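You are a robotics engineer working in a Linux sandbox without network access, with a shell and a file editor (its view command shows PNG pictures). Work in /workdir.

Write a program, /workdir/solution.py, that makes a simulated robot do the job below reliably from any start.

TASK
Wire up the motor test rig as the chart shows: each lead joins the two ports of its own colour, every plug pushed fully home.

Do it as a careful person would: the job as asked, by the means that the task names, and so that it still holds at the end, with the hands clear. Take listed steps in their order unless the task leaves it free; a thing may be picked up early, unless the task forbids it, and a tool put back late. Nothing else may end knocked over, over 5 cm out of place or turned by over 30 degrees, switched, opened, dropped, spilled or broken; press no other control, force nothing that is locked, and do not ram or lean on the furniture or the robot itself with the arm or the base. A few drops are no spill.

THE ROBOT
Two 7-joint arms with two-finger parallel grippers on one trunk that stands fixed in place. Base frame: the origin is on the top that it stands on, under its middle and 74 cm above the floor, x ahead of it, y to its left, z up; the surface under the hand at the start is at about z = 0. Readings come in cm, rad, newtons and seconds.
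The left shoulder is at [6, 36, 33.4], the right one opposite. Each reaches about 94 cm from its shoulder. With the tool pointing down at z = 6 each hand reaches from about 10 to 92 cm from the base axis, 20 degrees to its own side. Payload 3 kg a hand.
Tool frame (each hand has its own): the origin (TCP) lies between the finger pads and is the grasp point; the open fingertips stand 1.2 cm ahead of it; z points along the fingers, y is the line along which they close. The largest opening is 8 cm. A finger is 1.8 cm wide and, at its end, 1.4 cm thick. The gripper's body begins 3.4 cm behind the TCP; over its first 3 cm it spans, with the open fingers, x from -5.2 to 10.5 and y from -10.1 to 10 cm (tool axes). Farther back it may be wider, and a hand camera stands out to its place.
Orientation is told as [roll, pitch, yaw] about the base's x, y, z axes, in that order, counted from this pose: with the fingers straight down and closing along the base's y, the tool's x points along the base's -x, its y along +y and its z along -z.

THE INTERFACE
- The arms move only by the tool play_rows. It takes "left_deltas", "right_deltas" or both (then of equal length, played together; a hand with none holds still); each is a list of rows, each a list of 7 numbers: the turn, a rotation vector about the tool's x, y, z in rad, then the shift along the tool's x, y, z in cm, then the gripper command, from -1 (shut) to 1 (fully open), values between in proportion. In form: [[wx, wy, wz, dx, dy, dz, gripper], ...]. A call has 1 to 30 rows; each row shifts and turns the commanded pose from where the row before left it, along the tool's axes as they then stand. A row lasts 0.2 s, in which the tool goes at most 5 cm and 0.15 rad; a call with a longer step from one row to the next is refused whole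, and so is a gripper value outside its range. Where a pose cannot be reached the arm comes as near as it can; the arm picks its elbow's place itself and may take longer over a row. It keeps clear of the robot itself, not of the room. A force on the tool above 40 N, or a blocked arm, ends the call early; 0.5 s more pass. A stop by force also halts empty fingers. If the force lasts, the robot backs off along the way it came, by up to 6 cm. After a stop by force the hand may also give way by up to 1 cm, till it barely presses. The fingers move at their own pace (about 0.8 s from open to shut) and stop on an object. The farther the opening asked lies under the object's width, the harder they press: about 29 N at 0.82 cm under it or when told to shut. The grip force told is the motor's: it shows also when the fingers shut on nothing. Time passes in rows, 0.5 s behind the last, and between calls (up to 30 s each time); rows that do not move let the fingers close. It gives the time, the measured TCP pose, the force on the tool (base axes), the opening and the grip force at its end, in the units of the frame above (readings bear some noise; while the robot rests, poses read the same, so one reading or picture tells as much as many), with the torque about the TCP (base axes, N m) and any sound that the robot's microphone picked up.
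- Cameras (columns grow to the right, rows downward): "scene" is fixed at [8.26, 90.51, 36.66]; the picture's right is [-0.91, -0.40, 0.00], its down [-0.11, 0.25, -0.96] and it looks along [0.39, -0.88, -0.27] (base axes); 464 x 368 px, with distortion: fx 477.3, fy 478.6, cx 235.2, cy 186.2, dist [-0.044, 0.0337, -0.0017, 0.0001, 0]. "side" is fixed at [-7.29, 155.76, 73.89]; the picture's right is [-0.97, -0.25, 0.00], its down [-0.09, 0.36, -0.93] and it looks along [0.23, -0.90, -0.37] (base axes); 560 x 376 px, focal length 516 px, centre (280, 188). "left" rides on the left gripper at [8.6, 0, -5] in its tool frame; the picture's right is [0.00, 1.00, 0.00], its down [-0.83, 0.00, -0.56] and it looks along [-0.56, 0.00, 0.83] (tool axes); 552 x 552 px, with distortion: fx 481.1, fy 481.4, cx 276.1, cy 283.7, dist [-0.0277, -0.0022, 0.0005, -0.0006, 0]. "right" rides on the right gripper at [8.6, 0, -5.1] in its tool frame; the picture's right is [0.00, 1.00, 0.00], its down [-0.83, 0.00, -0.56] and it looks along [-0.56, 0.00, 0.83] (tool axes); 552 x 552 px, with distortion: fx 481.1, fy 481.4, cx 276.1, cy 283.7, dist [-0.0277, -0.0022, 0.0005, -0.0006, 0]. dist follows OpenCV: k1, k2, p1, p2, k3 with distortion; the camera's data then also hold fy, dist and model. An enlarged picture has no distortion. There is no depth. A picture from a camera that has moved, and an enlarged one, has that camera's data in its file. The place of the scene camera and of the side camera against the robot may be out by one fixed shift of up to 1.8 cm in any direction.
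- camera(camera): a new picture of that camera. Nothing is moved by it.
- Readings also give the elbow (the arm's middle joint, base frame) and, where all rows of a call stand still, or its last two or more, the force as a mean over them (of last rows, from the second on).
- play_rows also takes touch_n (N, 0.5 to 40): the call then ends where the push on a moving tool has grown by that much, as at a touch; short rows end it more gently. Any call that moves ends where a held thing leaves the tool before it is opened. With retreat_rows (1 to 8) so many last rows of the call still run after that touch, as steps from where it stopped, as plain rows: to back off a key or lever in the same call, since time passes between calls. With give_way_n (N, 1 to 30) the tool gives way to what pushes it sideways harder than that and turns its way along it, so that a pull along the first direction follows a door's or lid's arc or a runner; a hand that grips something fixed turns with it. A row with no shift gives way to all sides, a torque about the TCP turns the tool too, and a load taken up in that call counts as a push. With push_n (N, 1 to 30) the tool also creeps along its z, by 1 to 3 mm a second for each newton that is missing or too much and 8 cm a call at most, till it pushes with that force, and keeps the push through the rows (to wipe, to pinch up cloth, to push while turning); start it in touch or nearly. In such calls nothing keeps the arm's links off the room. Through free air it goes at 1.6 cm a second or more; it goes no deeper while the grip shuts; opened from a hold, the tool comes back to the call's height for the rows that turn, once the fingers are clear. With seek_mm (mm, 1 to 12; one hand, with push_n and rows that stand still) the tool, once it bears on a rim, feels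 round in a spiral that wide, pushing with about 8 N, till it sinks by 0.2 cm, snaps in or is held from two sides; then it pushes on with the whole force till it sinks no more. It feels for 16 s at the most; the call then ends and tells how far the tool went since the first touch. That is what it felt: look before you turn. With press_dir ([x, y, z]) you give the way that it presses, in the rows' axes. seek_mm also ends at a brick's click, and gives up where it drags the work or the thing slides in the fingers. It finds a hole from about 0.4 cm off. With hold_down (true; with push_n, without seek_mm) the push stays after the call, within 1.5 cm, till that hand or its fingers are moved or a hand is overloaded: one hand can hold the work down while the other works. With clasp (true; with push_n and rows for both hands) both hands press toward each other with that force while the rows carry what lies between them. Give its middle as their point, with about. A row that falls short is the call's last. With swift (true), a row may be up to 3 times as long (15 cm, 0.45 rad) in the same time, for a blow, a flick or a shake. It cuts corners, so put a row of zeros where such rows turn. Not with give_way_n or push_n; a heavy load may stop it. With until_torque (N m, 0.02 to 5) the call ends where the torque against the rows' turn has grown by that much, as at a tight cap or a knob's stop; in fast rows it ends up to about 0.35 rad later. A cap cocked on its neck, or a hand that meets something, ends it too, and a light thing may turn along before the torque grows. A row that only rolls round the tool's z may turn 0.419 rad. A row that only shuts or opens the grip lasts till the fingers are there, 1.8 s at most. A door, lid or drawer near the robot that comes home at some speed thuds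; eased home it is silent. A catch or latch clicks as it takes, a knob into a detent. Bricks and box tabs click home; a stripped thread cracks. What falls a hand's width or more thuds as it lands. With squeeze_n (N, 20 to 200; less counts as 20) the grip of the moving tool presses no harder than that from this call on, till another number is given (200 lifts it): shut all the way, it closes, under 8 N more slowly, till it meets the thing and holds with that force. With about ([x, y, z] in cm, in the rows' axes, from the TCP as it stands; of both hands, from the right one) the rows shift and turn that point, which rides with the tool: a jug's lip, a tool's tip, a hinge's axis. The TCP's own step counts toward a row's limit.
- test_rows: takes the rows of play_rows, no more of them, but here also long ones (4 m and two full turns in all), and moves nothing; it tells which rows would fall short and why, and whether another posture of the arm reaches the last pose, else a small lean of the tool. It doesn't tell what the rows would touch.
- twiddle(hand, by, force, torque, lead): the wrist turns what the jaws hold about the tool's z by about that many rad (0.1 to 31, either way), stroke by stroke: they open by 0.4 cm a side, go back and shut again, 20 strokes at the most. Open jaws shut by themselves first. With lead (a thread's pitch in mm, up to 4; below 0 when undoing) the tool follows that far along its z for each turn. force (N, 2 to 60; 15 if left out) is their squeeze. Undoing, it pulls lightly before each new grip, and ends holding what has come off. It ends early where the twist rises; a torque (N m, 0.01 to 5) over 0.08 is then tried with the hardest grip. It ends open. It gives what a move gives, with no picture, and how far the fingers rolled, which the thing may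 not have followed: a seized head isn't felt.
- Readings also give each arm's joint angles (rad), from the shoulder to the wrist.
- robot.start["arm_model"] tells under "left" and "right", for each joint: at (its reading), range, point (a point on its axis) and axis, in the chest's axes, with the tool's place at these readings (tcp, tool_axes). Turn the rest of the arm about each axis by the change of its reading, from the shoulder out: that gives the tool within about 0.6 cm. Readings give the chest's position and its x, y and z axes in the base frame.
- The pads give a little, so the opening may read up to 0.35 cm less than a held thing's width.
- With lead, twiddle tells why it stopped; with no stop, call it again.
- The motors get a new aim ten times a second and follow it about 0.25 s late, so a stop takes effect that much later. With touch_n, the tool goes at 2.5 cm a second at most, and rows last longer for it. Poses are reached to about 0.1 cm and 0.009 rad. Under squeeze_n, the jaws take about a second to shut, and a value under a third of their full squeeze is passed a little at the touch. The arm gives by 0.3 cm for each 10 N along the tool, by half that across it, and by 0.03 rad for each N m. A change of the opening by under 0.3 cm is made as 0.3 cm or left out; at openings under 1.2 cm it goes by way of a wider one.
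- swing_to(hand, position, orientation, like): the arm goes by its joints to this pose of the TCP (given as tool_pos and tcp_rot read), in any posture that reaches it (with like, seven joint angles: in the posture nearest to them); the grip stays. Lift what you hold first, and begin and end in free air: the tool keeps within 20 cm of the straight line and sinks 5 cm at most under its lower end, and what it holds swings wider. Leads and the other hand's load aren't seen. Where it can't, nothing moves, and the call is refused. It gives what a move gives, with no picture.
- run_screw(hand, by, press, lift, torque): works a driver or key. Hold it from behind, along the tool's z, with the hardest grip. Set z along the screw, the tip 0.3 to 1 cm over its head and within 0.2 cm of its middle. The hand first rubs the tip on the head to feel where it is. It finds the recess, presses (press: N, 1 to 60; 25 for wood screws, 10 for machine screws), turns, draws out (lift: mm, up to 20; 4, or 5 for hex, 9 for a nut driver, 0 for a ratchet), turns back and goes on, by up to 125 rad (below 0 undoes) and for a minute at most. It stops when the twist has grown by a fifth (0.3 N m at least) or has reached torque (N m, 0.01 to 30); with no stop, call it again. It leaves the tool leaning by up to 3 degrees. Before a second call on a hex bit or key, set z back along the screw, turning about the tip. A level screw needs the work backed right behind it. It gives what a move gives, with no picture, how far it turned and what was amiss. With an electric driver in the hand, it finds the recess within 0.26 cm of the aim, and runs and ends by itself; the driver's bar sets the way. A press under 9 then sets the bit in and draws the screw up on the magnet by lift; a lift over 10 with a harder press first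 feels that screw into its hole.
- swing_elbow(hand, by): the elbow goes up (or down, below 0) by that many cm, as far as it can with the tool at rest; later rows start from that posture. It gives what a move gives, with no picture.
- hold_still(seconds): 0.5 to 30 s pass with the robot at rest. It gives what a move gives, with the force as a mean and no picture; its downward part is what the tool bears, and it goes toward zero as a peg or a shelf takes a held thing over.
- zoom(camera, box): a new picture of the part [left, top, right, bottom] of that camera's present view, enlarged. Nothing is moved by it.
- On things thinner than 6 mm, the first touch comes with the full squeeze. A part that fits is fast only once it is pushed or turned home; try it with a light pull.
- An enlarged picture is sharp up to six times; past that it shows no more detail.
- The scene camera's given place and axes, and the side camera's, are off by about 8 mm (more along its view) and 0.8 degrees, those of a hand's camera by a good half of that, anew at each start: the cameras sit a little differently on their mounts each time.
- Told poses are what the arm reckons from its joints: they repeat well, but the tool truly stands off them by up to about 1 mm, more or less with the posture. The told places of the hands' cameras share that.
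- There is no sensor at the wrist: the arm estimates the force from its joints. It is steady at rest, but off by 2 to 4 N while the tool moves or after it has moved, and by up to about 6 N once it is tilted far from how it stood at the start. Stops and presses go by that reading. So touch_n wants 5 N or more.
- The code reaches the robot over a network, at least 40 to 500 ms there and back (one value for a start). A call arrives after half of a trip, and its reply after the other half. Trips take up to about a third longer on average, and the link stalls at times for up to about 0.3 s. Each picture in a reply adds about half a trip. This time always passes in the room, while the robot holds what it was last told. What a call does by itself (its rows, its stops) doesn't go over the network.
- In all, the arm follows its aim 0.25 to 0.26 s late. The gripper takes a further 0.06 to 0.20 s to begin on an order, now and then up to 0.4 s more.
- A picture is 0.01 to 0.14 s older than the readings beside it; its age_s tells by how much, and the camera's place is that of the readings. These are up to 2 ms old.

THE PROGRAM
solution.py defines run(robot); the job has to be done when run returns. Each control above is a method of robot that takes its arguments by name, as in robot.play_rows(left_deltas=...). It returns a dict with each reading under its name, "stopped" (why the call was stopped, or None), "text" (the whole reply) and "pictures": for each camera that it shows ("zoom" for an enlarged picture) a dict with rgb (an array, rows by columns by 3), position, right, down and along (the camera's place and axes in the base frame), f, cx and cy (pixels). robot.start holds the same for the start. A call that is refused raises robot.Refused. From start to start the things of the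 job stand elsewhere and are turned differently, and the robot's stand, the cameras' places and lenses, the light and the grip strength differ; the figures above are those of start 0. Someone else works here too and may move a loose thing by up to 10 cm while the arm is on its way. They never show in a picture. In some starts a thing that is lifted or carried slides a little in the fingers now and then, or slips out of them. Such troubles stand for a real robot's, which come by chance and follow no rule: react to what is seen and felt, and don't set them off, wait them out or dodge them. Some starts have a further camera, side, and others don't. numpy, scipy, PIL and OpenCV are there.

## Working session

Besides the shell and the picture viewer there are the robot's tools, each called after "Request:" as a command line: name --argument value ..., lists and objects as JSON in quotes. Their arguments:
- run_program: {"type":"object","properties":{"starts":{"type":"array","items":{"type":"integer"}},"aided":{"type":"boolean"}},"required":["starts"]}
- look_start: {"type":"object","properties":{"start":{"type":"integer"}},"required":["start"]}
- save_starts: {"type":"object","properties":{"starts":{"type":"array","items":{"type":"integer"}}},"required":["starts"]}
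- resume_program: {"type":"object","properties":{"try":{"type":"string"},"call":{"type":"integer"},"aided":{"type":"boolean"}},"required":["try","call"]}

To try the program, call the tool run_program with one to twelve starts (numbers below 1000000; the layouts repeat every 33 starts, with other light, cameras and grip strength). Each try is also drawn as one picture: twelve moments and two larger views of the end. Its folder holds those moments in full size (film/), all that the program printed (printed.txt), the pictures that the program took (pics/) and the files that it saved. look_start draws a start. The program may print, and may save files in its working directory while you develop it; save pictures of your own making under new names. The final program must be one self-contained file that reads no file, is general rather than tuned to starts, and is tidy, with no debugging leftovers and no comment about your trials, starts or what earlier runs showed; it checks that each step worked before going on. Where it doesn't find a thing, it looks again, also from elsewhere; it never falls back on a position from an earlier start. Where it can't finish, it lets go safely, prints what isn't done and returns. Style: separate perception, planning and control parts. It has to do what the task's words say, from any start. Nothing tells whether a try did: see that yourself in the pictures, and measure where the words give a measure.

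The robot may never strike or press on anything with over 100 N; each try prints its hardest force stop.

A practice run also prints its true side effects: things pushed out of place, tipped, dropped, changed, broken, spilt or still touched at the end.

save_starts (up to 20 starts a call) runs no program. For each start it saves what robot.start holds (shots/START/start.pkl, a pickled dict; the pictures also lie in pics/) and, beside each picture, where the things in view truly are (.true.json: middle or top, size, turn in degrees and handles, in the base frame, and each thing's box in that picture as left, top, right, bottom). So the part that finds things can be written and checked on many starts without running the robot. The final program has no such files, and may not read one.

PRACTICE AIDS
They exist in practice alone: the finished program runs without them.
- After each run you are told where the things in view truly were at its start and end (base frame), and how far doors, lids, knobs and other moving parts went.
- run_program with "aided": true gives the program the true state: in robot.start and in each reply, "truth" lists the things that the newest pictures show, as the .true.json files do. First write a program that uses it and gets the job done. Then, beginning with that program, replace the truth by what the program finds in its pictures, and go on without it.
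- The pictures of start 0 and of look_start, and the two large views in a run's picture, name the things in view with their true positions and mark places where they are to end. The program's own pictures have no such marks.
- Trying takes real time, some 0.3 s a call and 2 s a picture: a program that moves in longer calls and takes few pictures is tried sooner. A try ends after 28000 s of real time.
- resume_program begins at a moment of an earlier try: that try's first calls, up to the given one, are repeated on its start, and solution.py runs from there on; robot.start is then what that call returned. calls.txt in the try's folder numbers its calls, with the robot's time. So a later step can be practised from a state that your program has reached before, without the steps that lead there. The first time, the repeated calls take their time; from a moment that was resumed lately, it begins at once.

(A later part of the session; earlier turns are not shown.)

```bash
cd /workdir && cat src/g_plans.py
```

```text
CAMERA = make_pose((8.6, 0, -5), np.column_stack([(0, 1, 0), unit((-0.83, 0, -0.56)), unit((-0.56, 0, 0.83))]))
STRAIGHT_DOWN = 34 * DEG        # the tool's pitch at which its camera looks straight down
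FINGERTIP, PAD = 1.2, 1.8
HOVER = 5.0
PICK_OPENING, PINCH_OPENING, TAKE_OPENING, RELEASE_OPENING = 2.0, 3.2, 4.0, 1.7
NECK_OPENING, SHOULDER_GAP = 0.7, 0.25       # fingers at this opening come to rest so far behind a plug's body
ROLLS = np.arange(-180, 180, 15) * DEG
GRIP_DEPTHS = (1.3, 0.72, 0.4)
TWIST_STEP = 7 * DEG
FRONT_GRIP = 0.7                # how much of a plug's body lies between the pads that pick it up

# How far out from the port and how high over its seat the hand goes to lay the free plug down.
LAYING_WAY = ((21, 18), (17, 14), (9, 8), (0, HOVER))
BEARINGS = np.array([flat(angle) for angle in np.arange(0, 360, 10) * DEG])

# An errand brings a plug to a port. Either the lead's other plug is home at the anchor, or layings has
# the cost of laying it down at each bearing from the port. curls has the cost of each bearing for the cable.
Errand = namedtuple("Errand", "shape port anchor_port anchor layings curls")
Pick = namedtuple("Pick", "cost hand way pose hover")
Insertion = namedtuple("Insertion", "cost roll pose hover")
Meeting = namedtuple("Meeting", "cost giving roll hover curl outlet")


def cheapest(costs, count):
    """The indices of the lowest finite costs."""
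    order = np.argsort(costs)[:count]
    return order[np.isfinite(costs[order])]


def viewing_pose(target, distance, yaw, pitch):
    pose = tool_pose((0, 0, 0), yaw, pitch)
    camera = pose @ CAMERA
    return shifted(pose, target - distance * camera[:3, 2] - camera[:3, 3])


def rest_pose(side):
    return tool_pose((37, side * 37, 44), -side * 90 * DEG)


def slanted_poses(side, random, count=50000):
    """Random turns of a tool that points down and toward the other arm."""
    angles = random.uniform((0, 110 * DEG, -np.pi), (np.pi, 165 * DEG, np.pi), (count, 3)) * (-side, 1, 1)
    poses = np.tile(np.eye(4), (count, 1, 1))
    poses[:, :3, :3] = Rotation.from_euler("ZYZ", angles).as_matrix()
    return poses


def inline_hold(shape, depth):
    """A plug that points along the fingers, which reach so deep over its body."""
    return make_pose((0, 0, FINGERTIP + shape.shoulder - depth))


def hand_links(hold, grip):
    """For each roll, where the taker is in the giver's frame as a plug passes from the hold to the grip,
    and the gap between the hands."""
    links = hold @ np.array([turn("z", roll) for roll in ROLLS]) @ inverse(grip)
    giver, taker = hand_balls(PICK_OPENING), hand_balls(TAKE_OPENING)
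    return links, ball_gap(giver[None, :, :3], giver[:, 3], apply(links, taker[:, :3]), taker[:, 3], False)


def bearing_of(directions):
    """The index of the bearing that is nearest to each direction."""
    return (directions @ BEARINGS.T).argmax(-1)


def turning_cost(anchor):
    """The cost of each rad that an arm turns with a lead in its hand."""
    return 0.2 if anchor is None else 0.6


def laying_costs(layings, curl):
    """The cost of each bearing for the free plug if the cable tends to this side."""
    return layings + 4 * np.arccos(np.clip(BEARINGS @ unit(curl * (1, 1, 0)), -1, 1)) ** 2


class SlotSearch:
    """Where to try next for a slot that should take a blade at the mouth's pose, but may lie a little off."""

    def __init__(self, mouth):
        self.mouth = mouth
        steps = np.arange(-0.48, 0.49, 0.04)
        self.offsets = np.array(list(itertools.product(steps, steps, np.arange(-15, 16, 3) * DEG)))
        self.chances = (1 + ((self.offsets / (0.12, 0.12, 4 * DEG)) ** 2).sum(1) / 5) ** -4

    def best(self):
        x, y, twist = self.offsets[self.chances.argmax()]
        return self.mouth @ make_pose((x, y, 0)) @ turn("z", twist)

    def rule_out(self, plug):
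        for pose in (plug, self.best()):
            tried = inverse(self.mouth) @ pose
            misses = (self.offsets - (*tried[:2, 3], np.arctan2(tried[1, 0], tried[0, 0]))) / (0.09, 0.08, 7 * DEG)
            self.chances *= 1 - (0.9 if pose is plug else 0.3) * np.exp(-(misses ** 2).sum(1) ** 2)


class Planner(Router):
    """Chooses grasps, meetings of the hands, and ways to the ports."""

    def __init__(self, start, room, floor):
        super().__init__(start, room)
        self.floor = floor
        self.mishaps = np.zeros((0, 3))
        self.laid = np.zeros((len(PORTS), len(BEARINGS)))       # the cost of laying a lead as it was laid before
        self.slants = {hand: slanted_poses(arm.side, self.random) for hand, arm in self.arms.items()}
        self.rests = {hand: arm.postures(rest_pose(arm.side)[None])[0][0] for hand, arm in self.arms.items()}

    def note_mishap(self, place):
        self.mishaps = np.vstack([self.mishaps, place])

    def note_laying(self, port, out):
        self.laid[port] += 3 * np.maximum(BEARINGS @ out, 0) ** 8

    @contextlib.contextmanager
    def venture(self, place):
        """Note the place if what is done there fails."""
        try:
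            yield
        except Trouble:
            self.note_mishap(place)
            raise

    def dislike(self, places):
        """The cost of trying again where a step has failed."""
        gaps = length((places[..., None, :] - self.mishaps)[..., :2])
        return 3 * np.maximum(1 - gaps / 4, 0).sum(-1)

    def approaches(self, hand, poses, opening, back=0.0, near=None, pull=0.15):
        """For each pose: the posture there, the posture drawn back from it, and their cost."""
        arm = self.arms[hand]
        joints, cost = arm.postures(poses, near, pull)
        hover, reached = arm.follow(joints, backed(poses, back))
        room = np.minimum(self.room_clearance(hand, joints, opening, False), self.room_clearance(hand, hover, opening))
        cost = cost + arm.strain(hover) + 0.3 * np.maximum(2 - room, 0)
        return joints, hover, np.where(reached & (room > 0.3), cost, np.inf)

    def clear_of_partner(self, hand, joints, opening, partner=None):
        partner = self.rests[other(hand)] if partner is None else partner
        return self.arm_clearance(hand, joints, opening, partner[None], 8) > 2.5

    def follows(self, hand, joints, poses):
        """The postures in which the arm passes through the poses, as far as it freely can."""
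        arm, postures = self.arms[hand], [joints]
        for pose in poses:
            joints, reached = arm.follow(postures[-1][None], pose)
            if not reached[0] or arm.margins(joints).min() < min(0.2, arm.margins(postures[0]).min() - 0.02):
                break
            postures.append(joints[0])
        postures = np.array(postures)
        free = (self.room_clearance(hand, postures, 1, False) > 0.3) & self.clear_of_partner(hand, postures, 1)
        return postures[1:][np.cumprod(free[1:]) > 0]

    def lift(self, hand, joints, pose, load, toward=np.zeros(3)):
        """Where to lift a plug to from the pose: the share of the wanted way that the arm can go,
        the tool's pose there, and its posture."""
        end = apply(pose @ load.hold, (0, 0, -load.shape.end))
        if load.anchor is None:
            way = toward + max(Load.HANG + 0.5 - end[2], 0) * UP
        else:
            way = 3 * unit(load.anchor - end) * (1, 1, 0) + max(9 - end[2], 0) * UP
        best, first = (0, pose, joints), shifted(pose, min(way[2], 3) * UP)
        for aside in [np.zeros(3)] + [r * length(way) * flat(a * DEG) for r in (0.2, 0.4) for a in range(0, 360, 45)]:
            poses = [first, *straight(first, shifted(pose, way + aside), 2.5)]
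            postures = self.follows(hand, joints, poses)
            share = len(postures) / len(poses) - 0.01 * length(aside)
            if share > best[0]:
                best = (share, poses[len(postures) - 1], postures[-1])
            if len(postures) == len(poses):
                break
        return best

    def withdrawal(self, hand, joints, pose, outlet):
        """The opening and the poses with which fingers that have just left a plug get clear of all cables.

        A cable may lie on the top of a pad, so they open wide and step back from the outlet before they rise."""
        for opening, aside in itertools.product((5.5, 3.5, RELEASE_OPENING), (3, 1.5, 0)):
            corner = pose @ make_pose((-outlet * aside, 0, 0))
            way = np.concatenate([straight(pose, corner, 1), straight(corner, backed(corner, 9), 1.1)])
            reach = len(self.follows(hand, joints, way))
            if reach > len(way) - 4 and self.finger_clearance(way, opening).min() > 0.1:
                break
        return opening, way[:max(reach, 4)]

    def retreat(self, hand, state):
        """The tool's pose a few cm back or up from where it is, where the arm has the most room."""
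        (joints, opening), partner = state[hand], state[other(hand)]
        arm = self.arms[hand]
        pose = arm.poses(joints[None])[0]
        poses = np.array([shifted(backed(pose, back), up * UP) for back, up in ((4, 0), (3, 3), (0, 4), (0, 0))])
        postures, reached = arm.follow(np.tile(joints, (len(poses), 1)), poses)
        room = np.minimum(self.room_clearance(hand, postures, opening),
                          self.arm_clearance(hand, postures, opening, partner[0][None], partner[1]))
        return poses[np.argmax(np.where(reached & (arm.margins(postures).min(1) > 0.05), room, -np.inf))]

    def finger_clearance(self, poses, opening):
        balls = finger_balls(opening)
        return (self.room.distance(apply(poses, balls[:, :3])) - balls[:, 3]).min(-1)

    # --- picking up --------------------------------------------------------------------------------

    def lowered(self, pose, opening, bite, play):
        """The tool over a thing at the pose's place, with the fingertips at least a bite past it and
        some play left to the room; or None."""
        poses = np.array([backed(pose, FINGERTIP - past) for past in np.arange(0.6, bite, -0.04)])
        free = np.minimum(self.finger_clearance(poses, opening), self.finger_clearance(poses, 1.1)) > play
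        return poses[free.argmax()] if free.any() else None

    def front_grasp(self, shape, plug, flip, lean, bank, play=0.1):
        """The tool's pose that has the pads on the plug's front end. It is square to the plug but for
        the lean, which is over 0 toward the cable, and banks about it to keep a finger over an edge."""
        pitch = -np.cos(flip) * (lean + np.arcsin(plug[2, 2]))
        place = apply(plug, (0, 0, -shape.pin - FRONT_GRIP / 2))
        pose = tilted(tool_pose(place, np.arctan2(plug[1, 2], plug[0, 2]) + flip, pitch), bank * plug[:3, 2])
        return self.lowered(pose @ make_pose((-np.cos(flip) * (PAD - FRONT_GRIP) / 2, 0, 0)), PICK_OPENING, -0.05, play)

    def clutter(self, tools, opening):
        """The cost of what lies under the open fingers: cables give way, but plugs do not."""
        strip = grid((-1, opening / 2 + 0.05), (1.01, opening / 2 + 1.5), 0.2, FINGERTIP).reshape(-1, 3)
        points = apply(tools, np.vstack([strip, strip * (1, -1, 1)]))
        leads, plugs = (self.floor.sample(points, cover).mean(-1) for cover in self.floor.cover())
        return np.where(plugs < 0.15, 20 * leads + 80 * plugs, np.inf)

    def reachable(self, grasps, opening):
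        """Picks from (cost, way, pose) of grasps, the best first. Places of repeated failures are left out."""
        poses = np.array([pose for *_, pose in grasps]).reshape(-1, 4, 4)
        dislikes = self.dislike(poses[:, :3, 3])
        fit = (dislikes < 4.5) & (self.hand_clearance(self.room.distance, poses, opening) > 0)
        loops = np.maximum(-self.hand_clearance(self.room.loop_distance, poses, opening), 0)
        costs = np.where(fit, dislikes + self.clutter(poses, opening) + 0.4 * loops, np.inf)
        grasps = ranked((cost + more, way, pose) for (cost, way, pose), more in zip(grasps, costs))[:60]
        picks = []
        for hand in HANDS if grasps else ():
            joints, hover, strain = self.approaches(hand, np.array([pose for *_, pose in grasps]), opening, HOVER)
            strain[~self.clear_of_partner(hand, joints, opening)] = np.inf
            picks += [Pick(cost + more, hand, way, pose, posture)
                      for (cost, way, pose), posture, more in zip(grasps, hover, strain)]
        return ranked(picks)

    def picks(self, shape, plug):
        """The grasps by the plug's front end that leave room for the other hand, the best first."""
        grasps = []
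        for flip, lean in itertools.product((0, np.pi), np.arange(-12, 19, 6) * DEG):
            options = []
            for bank in np.array((0, -8, 8, -16, 16)) * DEG:
                pose = self.front_grasp(shape, plug, flip, lean, bank)
                if pose is not None:
                    bite = FINGERTIP - apply(inverse(pose) @ plug, -(shape.pin + FRONT_GRIP / 2) * UP)[2]
                    options.append((12 * max(0.3 - bite, 0) + 3 * (abs(lean) + abs(bank)), (flip, lean, bank), pose))
            for cost, way, pose in ranked(options)[:2]:
                gaps = hand_links(inverse(pose) @ plug, inline_hold(shape, GRIP_DEPTHS[0]))[1]
                if gaps.max() > 0.7:
                    grasps.append((cost + np.mean(gaps < 0.8), way, pose))
        return self.reachable(grasps, PICK_OPENING)

    def pinches(self, shape, plug=None):
        """The grasps on or just behind a plug, else anywhere on its lead, the best first.
        Jaws that come in askew turn the lead as they shut."""
        if plug is None:
            spots = [(place + self.room.floor_height(place) * UP, yaw) for place, yaw in self.floor.strands(shape.colour)]
        else:
            spots = [(place, np.arctan2(plug[1, 2], plug[0, 2]))
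                     for place in shape.points(plug, *np.arange(shape.pin + 0.7, shape.end + 2, 0.7))]
        grasps = []
        for (place, yaw), flip, skew in itertools.product(spots, (0, np.pi), np.arange(-45, 46, 15) * DEG):
            for pitch in np.array((0, 20, -20)) * DEG:
                pose = self.lowered(tool_pose(place, yaw + flip + skew, pitch), PINCH_OPENING, 0.1, 0.02)
                if pose is not None and self.hand_clearance(self.room.distance, pose[None], PINCH_OPENING)[0] > 0:
                    cramped = max(8 - self.room.distance(place + 9 * UP), 0)
                    grasps.append((2 * abs(skew) + 4 * abs(pitch) + 0.2 * cramped, None, pose))
                    break
        return self.reachable(grasps, PINCH_OPENING)

    def useful_picks(self, errand, plug, curl):
        """The grasps from which the plug can be brought to its port, the best first."""
        picks, tried = [], set()
        takers = {hand: self.takers_grip(other(hand), errand) for hand in HANDS}
        for pick in self.picks(errand.shape, plug):
            if (pick.hand, pick.way[0]) not in tried and takers[pick.hand]:
                tried.add((pick.hand, pick.way[0]))
                load = Load(errand.shape, inverse(pick.pose) @ plug, errand.anchor, curl @ pick.pose[:3, :3])
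< truncated lines 280-305 >
...oses, fingers = (np.array(column)[fingers > play] for column in (rolls, poses, fingers))
        if not len(poses):
            return []
        joints, hover, cost = self.approaches(hand, poses, RELEASE_OPENING, HOVER, near, turning_cost(errand.anchor))
        cost[~self.clear_of_partner(hand, joints, RELEASE_OPENING)] = np.inf
        cost += np.maximum(0.5 - fingers, 0) + 20 * np.maximum(0.1 - fingers, 0)
        if curl is not None:
            cost += errand.curls[bearing_of(poses[:, :3, :3] @ curl)] + self.winding(hand, near, hover, curl, errand)
        return ranked(map(Insertion, cost, rolls, poses, hover))

    def winding(self, hand, starts, goals, curls, errand):
        """The cost of winding a cable that leads to the anchor round the fingers, on each way between postures."""
        if errand.anchor is None:
            return 0.0
        ways = np.linspace(starts + 0 * goals, goals, 16)
        anchors = apply(inverse(self.arms[hand].poses(ways.reshape(-1, 7))), errand.anchor + 3 * UP)
        angles = np.angle((anchors @ (1, 1j, 0)).reshape(len(ways), -1) / (curls @ (1, 1j, 0)))
        return 1.5 * np.maximum(np.abs(np.unwrap(angles, axis=0)[-1]) - 100 * DEG, 0)

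    def takers_grip(self, hand, errand):
        """The deepest grip that leaves the hand a fair choice of ways to bring the plug home, and those ways."""
        options = []
        for shallowness, depth in enumerate(GRIP_DEPTHS):
            grip = inline_hold(errand.shape, depth)
            insertions = self.insertions(hand, errand, grip, ROLLS, play=0.2)
            if insertions:
                options.append((shallowness ** 2 - np.sqrt(len(insertions)), grip, insertions))
        return ranked(options)[0][1:] if options else None

    def entries(self, errand, load, tool, favoured):
        """Ways to bring a plug over its port, each as shifts from the tool's pose at the seat.

        They come straight down and, to push away a cable that may lie there, from the side by turns."""
        shape, mouth = errand.shape, self.room.port(errand.port) + 2 * UP
        last = (shape.pin + 0.4) * UP
        options = []
        for side in BEARINGS[::3]:
            for rise in (0, 0.6, 1.5):
                poses = np.array([shifted(tool, last + rise * UP + far * side) for far in np.arange(0.5, 3.6, 0.5)])
                plug = self.room.distance(shape.points(poses @ load.hold, 0, shape.pin + 0.3, shape.shoulder - 0.5))
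                if ((plug > (0.35, 0.7, 0.7)).all()
                        and (self.hand_clearance(self.room.distance, poses, 2 * shape.radius) > 0.2).all()):
                    cost = rise - 1.5 - side @ favoured - 0.4 * min(self.room.loop_distance(mouth + 3.5 * side), 2)
                    low = last + rise * UP
                    options.append((cost, side, [3.5 * side + HOVER * UP, 3.5 * side + low, low, last]))
                    break
        while True:
            yield [last]
            if options:
                (_, tried, shifts), *rest = ranked(options)
                options = [(cost + 3 * max(side @ tried, 0) ** 2, side, more) for cost, side, more in rest]
                yield shifts

    def twisting(self, hand, joints, tool, tip):
        """Small turns, in the tool's axes, that twist an upright plug to and fro as far as there is room."""
        pivot, reaches = make_pose(apply(tool, tip)), []
        for step in (TWIST_STEP, -TWIST_STEP):
            poses = np.array([pivot @ turn("z", count * step) @ inverse(pivot) @ tool for count in range(4)])
            room = self.hand_clearance(self.room.distance, poses, 1.1)
            poses = poses[np.cumprod(room > min(room[0] - 0.1, 0.1)) > 0]
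            reaches.append(max(len(self.follows(hand, joints, poses[1:])), 1))
        return np.outer(np.repeat((1, -1, 1), (reaches[0], sum(reaches), reaches[1])), TWIST_STEP * tool[2, :3])

    def standing_grasps(self, shape, port):
        """(cost, hand, grip, insertion) of the ways to take a plug in its port, the best first."""
        errand, options, cable = Errand(shape, port, *[None] * 4), [], self.room.seated.pop(port)
        for hand in HANDS:
            grip, insertions = self.takers_grip(hand, errand) or (None, ())
            options += [(way.cost + 4 * abs(way.pose[:3, 1] @ cable), hand, grip, way) for way in insertions]
        self.room.seated[port] = cable
        return ranked(options)

    # --- handing over ------------------------------------------------------------------------------

    def meetings(self, giver, joints, load, errand, grip, insertions, tries=80):
        """The ways to pass a plug on from the giver in this posture, the best first.

        The taker comes along the plug from behind, with the cable hanging out between its fingers."""
        taker, pull = other(giver), turning_cost(load.anchor)
        now = self.arms[giver].poses(joints[None])[0]
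        cost, gives, takes, rolls, cables = self.meeting_poses(giver, load, grip, (now @ load.hold)[:3, 3])
        outlets = np.sign(np.sum(takes[:, :3, 0] * cables, 1))
        curls = ((gives[:, :3, :3] @ load.curl)[:, None] @ takes[:, :3, :3])[:, 0]
        curls = unit(curls + 0.4 * outlets[:, None] * (1, 0, 0))
        onward = np.array([np.where(np.abs(np.sin(rolls - way.roll)) * load.shape.keyed < 0.01, way.cost, np.inf)
                           + errand.curls[bearing_of(curls @ way.pose[:3, :3].T)]
                           + pull * angle_between(takes, way.pose) for way in insertions])
        cost += (outlets > 0) * (4 if load.shape.keyed else 0.7)        # there the cable may hang before the camera
        guess = cost + onward.min(0) + pull * angle_between(gives, now)
        best = cheapest(guess, 20 * tries)
        for poses, opening in ((gives[best], PICK_OPENING), (takes[best], TAKE_OPENING)):
            room = self.hand_clearance(self.room.distance, poses, opening)
            loops = self.hand_clearance(self.room.loop_distance, poses, opening)
            for column in (cost, guess):
                column[best] += np.where(room > 0.5, 0.3 * np.maximum(2 - room, 0) + 0.25 * np.maximum(-loops, 0), np.inf)
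        best = best[cheapest(guess[best] + self.random.uniform(0, 1, len(best)), tries)]
        if not len(best):
            return []
        ways = [insertions[i] for i in onward[:, best].argmin(0)]
        giving, _, giving_cost = self.approaches(giver, gives[best], PICK_OPENING, HOVER, joints, pull)
        goals = np.array([way.hover for way in ways])
        taking, hover, taking_cost = self.approaches(taker, takes[best], TAKE_OPENING, HOVER, goals, pull)
        taking_cost += self.winding(taker, taking, goals, curls[best], errand)
        cost = cost[best] + giving_cost + taking_cost + [
            way.cost + errand.curls[bearing_of(way.pose[:3, :3] @ curl)] for way, curl in zip(ways, curls[best])]
        cost[self.arm_clearance(taker, taking, TAKE_OPENING, giving, PICK_OPENING, False) < 0.3] = np.inf
        return ranked(map(Meeting, cost, giving, rolls[best], hover, curls[best], outlets[best]))

    def meeting_poses(self, giver, load, grip, near):
        """Random meetings in which the hands form a V: their cost, the giver's and the taker's poses,
        the taker's roll about the plug, and which way the cable hangs."""
        side = self.arms[giver].side
        links, gaps = hand_links(load.hold, grip)
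        choice = self.random.choice(np.flatnonzero(gaps >= min(gaps.max(), 0.8)), len(self.slants[giver]))
        gives = self.slants[giver]
        pointing = (gives[:, :3, :3] @ links[choice, :3, 2:3])[..., 0]
        fit = (pointing[:, 2] < -0.3) & (side * pointing[:, 1] > -0.1) & (gaps[choice] > 0.4)
        gives, choice = gives[fit], choice[fit]
        plugs = gives @ load.hold
        cost, ends, cables = self.meeting_places(load, plugs[:, :3, 2], near)
        gives = shifted(gives, ends - apply(plugs, (0, 0, -load.shape.end)))
        takes = gives @ links[choice]
        askew = np.abs(np.sum(unit(np.cross(plugs[:, :3, 2], cables)) * takes[:, :3, 0], 1))
        cost += 2 * askew + side * (gives[:, 1, 2] - takes[:, 1, 2]) + 0.6 * np.maximum(2 - gaps[choice], 0)
        fit = np.isfinite(cost) & (askew < 0.6)
        return cost[fit], gives[fit], takes[fit], ROLLS[choice[fit]], cables[fit]

    def meeting_places(self, load, axes, near):
        """Random places for the ends of plugs that point along the axes: their cost, the places,
        and which way the cable hangs."""
        if load.anchor is None:
            ends = self.random.uniform((18, -28, Load.HANG), (42, 28, Load.HANG + 4), axes.shape)
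            cables = np.tile(-UP, (len(axes), 1))
            cost = 0.4 * np.maximum(7 - self.room.rig_distance(ends * (1, 1, 0)), 0)
        else:
            ends = load.anchor + self.random.uniform((-14, -14, 6), (14, 14, 17), axes.shape)
            cables = unit(unit(load.anchor + 3 * UP - ends) - 0.5 * UP)
            span = length(ends - 2 * axes - load.anchor - 5 * UP)
            cost = np.where(span < 14, 0.15 * np.abs(span - 11), np.inf)
        return cost + 0.08 * length(ends - near) + 1.5 * np.maximum(np.sum(axes * cables, 1) - 0.5, 0), ends, cables

    # --- laying the free end down ------------------------------------------------------------------

    def awkwardness(self, colour, places, yaws):
        """How hard a plug would be to take that lay at each place and pointed along its yaw."""
        heights = self.room.floor_height(places)
        tools = np.array([tool_pose(place + 1.5 * flat(yaw) + (height + 1.9) * UP, yaw)
                          for place, yaw, height in zip(places, yaws, heights)])
        rooms = [self.hand_clearance(self.room.distance, tools @ turn("z", flip), PICK_OPENING) for flip in (0, np.pi)]
        return (8 * (np.max(rooms, 0) < 0.3) + 1 * (np.min(rooms, 0) < 0.3) + 2 * heights + self.dislike(places)
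                + 6 * self.floor.sample(places, self.floor.crowding(colour))
                + 0.5 * np.maximum(2 - self.room.loop_distance(places + 3 * UP), 0))

    def layings(self, shape, port):
        """For each bearing from the port, the cost of laying the lead's free plug down there.
        The plug comes to rest some way off that bearing, so the neighbouring ones count too."""
        foot, yaws = self.room.port(port) * (1, 1, 0), np.arctan2(BEARINGS[:, 1], BEARINGS[:, 0])
        costs = np.mean([self.awkwardness(shape.colour, foot + far * BEARINGS, yaws) for far in (9, 11, 13, 15)], 0)
        weights = np.maximum(BEARINGS @ BEARINGS.T - np.cos(45 * DEG), 0)
        track = foot + np.arange(10, 25)[:, None, None] * BEARINGS
        costs = weights @ costs / weights.sum(1) + 2 * self.floor.sample(track, self.floor.crowding(shape.colour)).mean(0)
        return np.where(self.room.distance(track + 1.5 * UP).min(0) > 0.9, costs + self.laid[port], np.inf)

    def lay_downs(self, hand, errand, insertions, curl):
        """Ways to the port that draw the lead's free plug over a bare patch till it lies there, the best
        first. Each is its first posture, its poses, and the insertion that it leads to."""
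        options = []
        for way in insertions:
            costs = laying_costs(errand.layings, way.pose[:3, :3] @ curl)
            options += [(way.cost + cost - costs.min(), out, way) for cost, out in zip(costs, BEARINGS)]
        for _, out, way in ranked(options)[:60]:
            for lean in np.array((0, 20, 40)) * DEG:
                poses = [shifted(tilted(way.pose, np.cross(out, UP) * lean * far / 21), far * out + z * UP)
                         for far, z in LAYING_WAY]
                backward = np.concatenate([straight(b, a, 4) for a, b in zip(poses, poses[1:])][::-1])
                postures = self.follows(hand, way.hover, backward)
                if len(postures) == len(backward):
                    yield postures[-1], poses, way
                    break

    def bare_patches(self, colour, near):
        """Where a loose lead may be laid: the cost, the place of its held part, and the way it is drawn there."""
        places, yaws = grid((8, -36), (48, 37), 2, 0), np.arange(0, 360, 45) * DEG
        costs = np.mean([self.awkwardness(colour, places.reshape(-1, 3), np.full(places[..., 0].size, yaw))
                         for yaw in yaws[::2]], 0).reshape(places.shape[:2])
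        costs = np.float32(costs + 0.3 * np.maximum(18 - places[..., 0], 0))
        patches = []
        for place, yaw in itertools.product(places[1:-1:2, 1:-1:2].reshape(-1, 3), yaws):
            strip = place + apply(turn("z", yaw), grid((-18, -4), (4.1, 4.1), 2, 0).reshape(-1, 3))
            cells = (strip - places[0, 0])[:, 1::-1] / 2
            if (cells >= 0).all() and (cells <= np.array(costs.shape[::-1]) - 1).all():
                patches.append((lookup(costs, cells).mean() + 0.06 * length(place - near), place, flat(yaw)))
        return ranked(patches)

    def patches_around(self, load, near):
        """The same for a plug whose lead is plugged in at its other end."""
        outs = np.tile(BEARINGS, (4, 1))
        places = load.anchor * (1, 1, 0) + np.repeat((10, 12, 14, 16), len(BEARINGS))[:, None] * outs
        yaws = np.arctan2(outs[:, 1], outs[:, 0])
        costs = np.mean([self.awkwardness(load.shape.colour, places + off, yaws) for off in ring(2.5, 6)], 0)
        free = np.min([self.room.distance(places + far * outs + 1.5 * UP) for far in (-2, 0, 2)], 0) > 0.9
        return ranked(zip(np.where(free, costs + 0.15 * length(places - near), np.inf), places, outs))

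    def set_downs(self, hand, joints, load):
        """Ways to put a held lead on the table, the best first: each its first posture and its poses."""
        near = self.arms[hand].poses(joints[None])[0, :3, 3] * (1, 1, 0)
        if load.anchor is None:
            patches, run, drop = self.bare_patches(load.shape.colour, near), 16, Load.HANG
        else:
            patches, run, drop = self.patches_around(load, near), 2, 6
        for _, place, out in patches[:12]:
            height = self.room.floor_height(place) + max(FINGERTIP, load.hold[2, 3]) + 0.5
            poses = np.array([tool_pose(height * UP, yaw) for yaw in np.arange(0, 360, 30) * DEG])
            poses = shifted(poses, place - load.shape.centre(poses @ load.hold) * (1, 1, 0))
            low, _, cost = self.approaches(hand, poses, 6, HOVER, joints, turning_cost(load.anchor))
            cost -= 2 * (poses @ load.hold)[:, :3, 2] @ out
            for _, posture, pose in ranked(zip(cost, low, poses))[:3]:
                way = [shifted(pose, drop * UP - run * out), shifted(pose, 2 * UP - out), pose]
                backward = np.concatenate([straight(way[2], way[1], 4), straight(way[1], way[0], 4)])
                postures = self.follows(hand, posture, backward)
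                if len(postures) == len(backward):
                    yield postures[-1], way
                    break
```

```bash
cd /workdir && cat src/f_room.py && cat dev/x_e12.py && cat dev/x_t1.py dev/b.sh
```

```text
class Room:
    """What stands around the hands. Distances have each thing's safety margin taken off."""

    def __init__(self):
        self.rig = None
        self.chart = None
        self.seated = {}        # the ports that hold a plug: the direction in which its cable leaves
        self.pairs = []         # the pairs of ports that a lead is to join

    def chart_distance(self, points):
        if self.chart is None:
            x, side, z = points[..., 0] - 45, -np.inf, points[..., 2]
        else:
            x, y, z = np.moveaxis(apply(inverse(self.chart), points), -1, 0)
            side = np.abs(y) - CHART_WIDTH / 2
        face = z * np.sin(CHART_LEAN) - x * np.cos(CHART_LEAN)
        outside = np.stack(np.broadcast_arrays(face, side, z - CHART_HEIGHT), -1)
        return length(np.maximum(outside, 0)) + np.minimum(outside.max(-1), 0) - 1.0

    def rig_distance(self, points):
        if self.rig is None:
            return points[..., 2] - 6
        local = apply(inverse(self.rig), points)
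        distances = [box_distance(local, *box) for box in [RIG_PLATE] + RIG_PARTS]
        distances += [box_distance(local, port, port + 3.0 * UP) - 0.6 for port in PORT_PLACES[list(self.seated)]]
        return np.min(distances, 0)

    def port(self, index):
        return apply(self.rig, PORT_PLACES[index])

    def loop_distance(self, points):
        """The distance from where the plugged leads may stand; they yield, but are best kept away from."""
        distances = [np.full(points.shape[:-1], 99.0)]
        for ports in (ports for ports in self.pairs if set(ports) <= set(self.seated)):
            corners = np.array([self.port(port) + far * self.seated[port] for port in ports for far in (0, 6)])
            distances.append(box_distance(points, corners.min(0), corners.max(0) + 5 * UP) - 2)
        return np.min(distances, 0)

    @staticmethod
    def fixed_distance(points):
        """The table, the robot's stand and the bounds of the work space."""
        x, y, z = np.moveaxis(points, -1, 0)
        mirrored = np.stack([x, np.abs(y), z], -1)
        return np.min([z, y + 53, 74 - x,
                       box_distance(points, (-20, -2, 0), (2, 2, 12)) - 3.8,
                       box_distance(points, (-30, 0, 0), (-3, 0, 100)) - 6.5,
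                       box_distance(mirrored, (-5, 36, 0), (6, 36, 8)) - 10.5,
                       box_distance(mirrored, (6, 36, 0), (6, 36, 30)) - 10.1,
                       length(mirrored - (6, 36, 33)) - 14.0,
                       box_distance(points, (14, 41, 0), (80, 80, 3.5)),
                       box_distance(points, (14, 52, 0), (80, 80, 14)),
                       box_distance(points, (47, 41, 0), (80, 80, 27))], 0)

    def distance(self, points):
        return np.min([self.fixed_distance(points), self.chart_distance(points), self.rig_distance(points)], 0)

    def floor_height(self, points):
        """The height of the table or of the rig's plate under the points."""
        return RIG_PLATE[1][2] * (box_distance(apply(inverse(self.rig), points) * (1, 1, 0), *RIG_PLATE) < 0.02)

    def in_sight(self, points, eye):
        """Whether nothing stands on the points or between them and the eye."""
        rays = unit(eye - points)
        return np.min([self.distance(points + d * rays) for d in np.arange(0, 5, 0.7)], 0) > -0.1


class Load:
    """A plug in a hand. Its lead either hangs free or ends in a port, the anchor."""

    HANG = 25.0
    TETHER = CABLE_LENGTH - 4.5

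    def __init__(self, shape, hold, anchor=None, curl=np.zeros(3), outlet=0):
        self.shape, self.hold, self.anchor = shape, hold, anchor
        self.curl = curl        # the side to which the cable tends, in the tool's axes
        self.outlet = outlet    # the sign of the tool's x where the cable comes out from between the fingers

    def leeway(self, room, poses):
        """How far the hand may still go before the plug strikes, the cable pulls, or its free end catches."""
        tip, end = np.moveaxis(self.shape.points(poses @ self.hold, 0, self.shape.end), 1, 0)
        rows = [room.distance(tip) - 2, room.loop_distance(tip)]
        if self.anchor is not None:
            return rows + [self.TETHER - length(end - self.anchor - 3.3 * UP)]
        foot = end - 21 * UP
        return rows + [end[:, 2] - self.HANG,
                       np.min([room.rig_distance(foot), room.loop_distance(foot), room.chart_distance(foot)], 0) - 3]


class Router:
    """Checks postures against the room and the other arm, and finds ways between them."""

    ROOMY = 1.5

    def __init__(self, start, room):
        self.arms = {hand: Arm(start, hand) for hand in HANDS}
        self.room = room
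        self.random = np.random.default_rng(0)

    def room_clearance(self, hand, joints, opening, fingers=True):
        centres, radii = self.arms[hand].balls(joints, opening)
        return (self.room.distance(centres) - radii)[:, 0 if fingers else FINGER_BALLS:-1].min(1)

    @staticmethod
    def hand_clearance(distance, poses, opening):
        balls = hand_balls(opening)
        return (distance(apply(poses, balls[:, :3])) - balls[:, 3]).min(-1)

    def arm_clearance(self, hand, joints, opening, partner_joints, partner_opening, fingers=True):
        return ball_gap(*self.arms[hand].balls(joints, opening),
                        *self.arms[other(hand)].balls(partner_joints, partner_opening), fingers)

    def route(self, hand, state, goal, load=None):
        """Postures on a free way from the arm's state to the goal posture, or None.

        state gives each hand's (joints, opening)."""
        arm = self.arms[hand]
        (start, opening), (partner, partner_opening) = state[hand], state[other(hand)]

        def measures(joints):
            poses, points, _ = arm.frames(joints)
            return np.array([self.room_clearance(hand, joints, opening) - self.ROOMY,
                             self.arm_clearance(hand, joints, opening, partner[None], partner_opening) - 2.5,
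                             10 * (arm.margins(joints).min(1) - 0.12),
                             points[:, 3, 1] * arm.side - 12,
                             self.hand_clearance(self.room.loop_distance, poses, opening),
                             *(load.leeway(self.room, poses) if load else ())])

        floor = np.minimum(measures(np.array([start, goal])).min(1) - 0.15, 0)

        def faults(joints, spare=0.0):
            return length(np.maximum(floor[:, None] + spare - measures(joints), 0).T)

        ways = [joint_line(start, goal)]
        while faults(ways[-1][::4]).any() or faults(ways[-1]).any():
            if len(ways) == 40:
                ways.sort(key=lambda way: faults(way[::3]).sum())
                eased = (way for trial in ways[:4] if (way := self.eased(trial, faults)) is not None)
                return next((self.corners(arm, way, faults) for way in eased), None)
            ways.append(self.trial_way(arm, start, goal, min(len(ways) / 20, 1.0)))
        return self.corners(arm, ways[-1], faults)

    @staticmethod
    def eased(way, faults):
        """The way bent, step by step, till it has no faults; or None."""
        share = np.linspace(0, 1, len(way))
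        spare = np.tile(1.2 * np.sqrt(share * (1 - share)), 8)
        for round_ in range(30):
            probes = way + 0.01 * np.eye(8, 7, -1)[:, None]
            levels = faults(probes.reshape(-1, 7), spare).reshape(8, -1)
            slopes = (levels[1:] - levels[0]).T / 0.01
            moves = -slopes * (levels[0] / ((slopes ** 2).sum(1) + 9))[:, None]
            blend = np.exp(-((share[:, None] - share) / (0.1 + 0.1 * (round_ % 2))) ** 2) * (levels[0] + 0.01)
            moves = blend @ moves / blend.sum(1, keepdims=True) * np.minimum(8 * share * (1 - share), 1)[:, None]
            way = way + moves / max(1, np.abs(moves).max() / 0.15)
            way[1:-1] = (way[:-2] + 6 * way[1:-1] + way[2:]) / 8
            run = np.r_[0, np.cumsum(length(np.diff(way, axis=0)))]
            way = np.column_stack([np.interp(share * run[-1], run, joint) for joint in way.T])
            if not faults(way).any():
                return way
        return None

    def trial_way(self, arm, start, goal, spread):
        """A way on which the tool keeps to a straight line but for a random bulge."""
        joints = joint_line(start, goal)
        share = np.linspace(0, 1, len(joints))[:, None]
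        bulge = np.sin(np.pi * share) ** self.random.uniform(0.6, 1)
        ends = arm.poses(np.array([start, goal]))[:, :3, 3]
        detour = self.random.normal((-3, 3 * arm.side, 5), 7) * spread * self.random.uniform()
        places = ends[0] + share * (ends[1] - ends[0]) + bulge * detour
        inner = (joints + bulge * self.random.normal(0, 0.5 * spread, 7))[1:-1]
        for _ in range(4):
            goals = arm.poses(inner)
            goals[:, :3, 3] = places[1:-1]
            inner = arm.step(inner, goals, turning=0.15)[0]
        return np.vstack([start, inner, goal])

    @staticmethod
    def corners(arm, way, faults):
        """As few postures of the way as keep each swing between them short and free."""
        corners, at = [], 0
        while at < len(way) - 1:
            to = len(way) - 1
            while to > at + 1:
                if np.abs(way[to] - way[at]).max() < 1.3:
                    line = joint_line(way[at], way[to])
                    heights = arm.poses(line)[:, 2, 3]
                    if heights.min() > min(heights[0], heights[-1]) - 3 and not faults(line).any():
                        break
                to = at + max(1, (to - at) * 4 // 5)
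            corners.append(way[to])
            at = to
        return corners


def joint_line(start, goal):
    return np.linspace(start, goal, int(np.clip(np.abs(goal - start).max() / 0.04, 12, 70)))
PORT=11
def run(robot):
    def body(J):
        H=J.hands; h=min(HANDS,key=lambda h:H.pose(h)[2,3]); T=H.pose(h); sh=PlugShape('black')
        for k in HANDS: H.opening[k]=round(H.width(k),1)
        H.opening[h]=0; yaw=H.reading[h+'_tcp_rot'][2]; z=PORT_PLACES[PORT][2]-1.38
        def go(G,step=.6): H.play(h,straight(H.pose(h),G,step))
        def shoulder(xy,forces):
            H.relax(h); H.fingers(h,1.7); H.back(h,2); go(tool_pose((*xy,z+5.3+1.1),yaw)); H.fingers(h,.7); s=False
            for f in forces:
                s=H.press(h,f) or s
                if s: break
            return s
        H.press(h,10,seek_mm=4); H.relax(h); xy=H.pose(h)[:2,3].copy(); _print('first',shoulder(xy,(12,20,28)),H.pose(h)[:3,3])
        xy=T[:2,3]+(0.02,0); home=tool_pose((*xy,z+3.75),yaw); tip=np.array([0,0,3.75])
        def regrip():
            H.relax(h); H.fingers(h,1.7); go(home); H.fingers(h,0); go(shifted(home,1.8*UP),.3)
        def plain(f,n=2,**k):
            H.stand(h,n,push_n=f,**k); return H.heard('snap')
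        def v0(): return H.press(h,24,seek_mm=4)
        def v1(): return H.press(h,10,seek_mm=4) or plain(24,8,give_way_n=2)
        def v2(): return H.press(h,10,seek_mm=4) or shoulder(xy,(12,20,28))
        def v3(): return H.press(h,10,seek_mm=4) or (H.relax(h) or H.press(h,24))
        for name,v in (('v0',v0),('v1',v1),('v2',v2),('v3',v3)):
            out=[]
            for rx,ry,dx,dy in ((0,0,0,0),(0,3,.1,0),(0,-3,0,.12),(2,0,-.12,0),(-2,0,0,-.12),(0,4.5,.1,.1),(0,-4.5,-.1,.1)):
                regrip(); go(shifted(home,(dx,dy,1.8))@make_pose(tip)@turn('x',rx*DEG)@turn('y',ry*DEG)@make_pose(-tip))
                try: s=v()
                except robot.Refused as e: _print(str(e)[:150]); s=False
                out.append('ok' if s else f'{H.pose(h)[2,3]-home[2,3]:.2f}')
                if not s: out[-1]+='+'*shoulder(xy,(12,20,28))
            _print(name,*out)
    dev_run(resumed(robot),body)
def run(robot):
    def body(job):
        job.ROUNDS=2; job.ATTEMPTS=4; job.wire_up()
    dev_run(robot,body)
    _print(len(Dev.job.room.seated),'cpu',round(time.process_time()),' / '.join(Dev.msgs)[:700],[h for h in getattr(Dev,'heights',[]) if abs(h[1])>.12])
#!/bin/bash
cd /workdir; python3 dev/build.py dev/x_dev.py dev/x_res.py dev/${1:-x_t1}.py; python3 dev/smoke.py 2>&1 | tail -8; python3 -m pyflakes solution.py 2>/dev/null | grep undefined
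```

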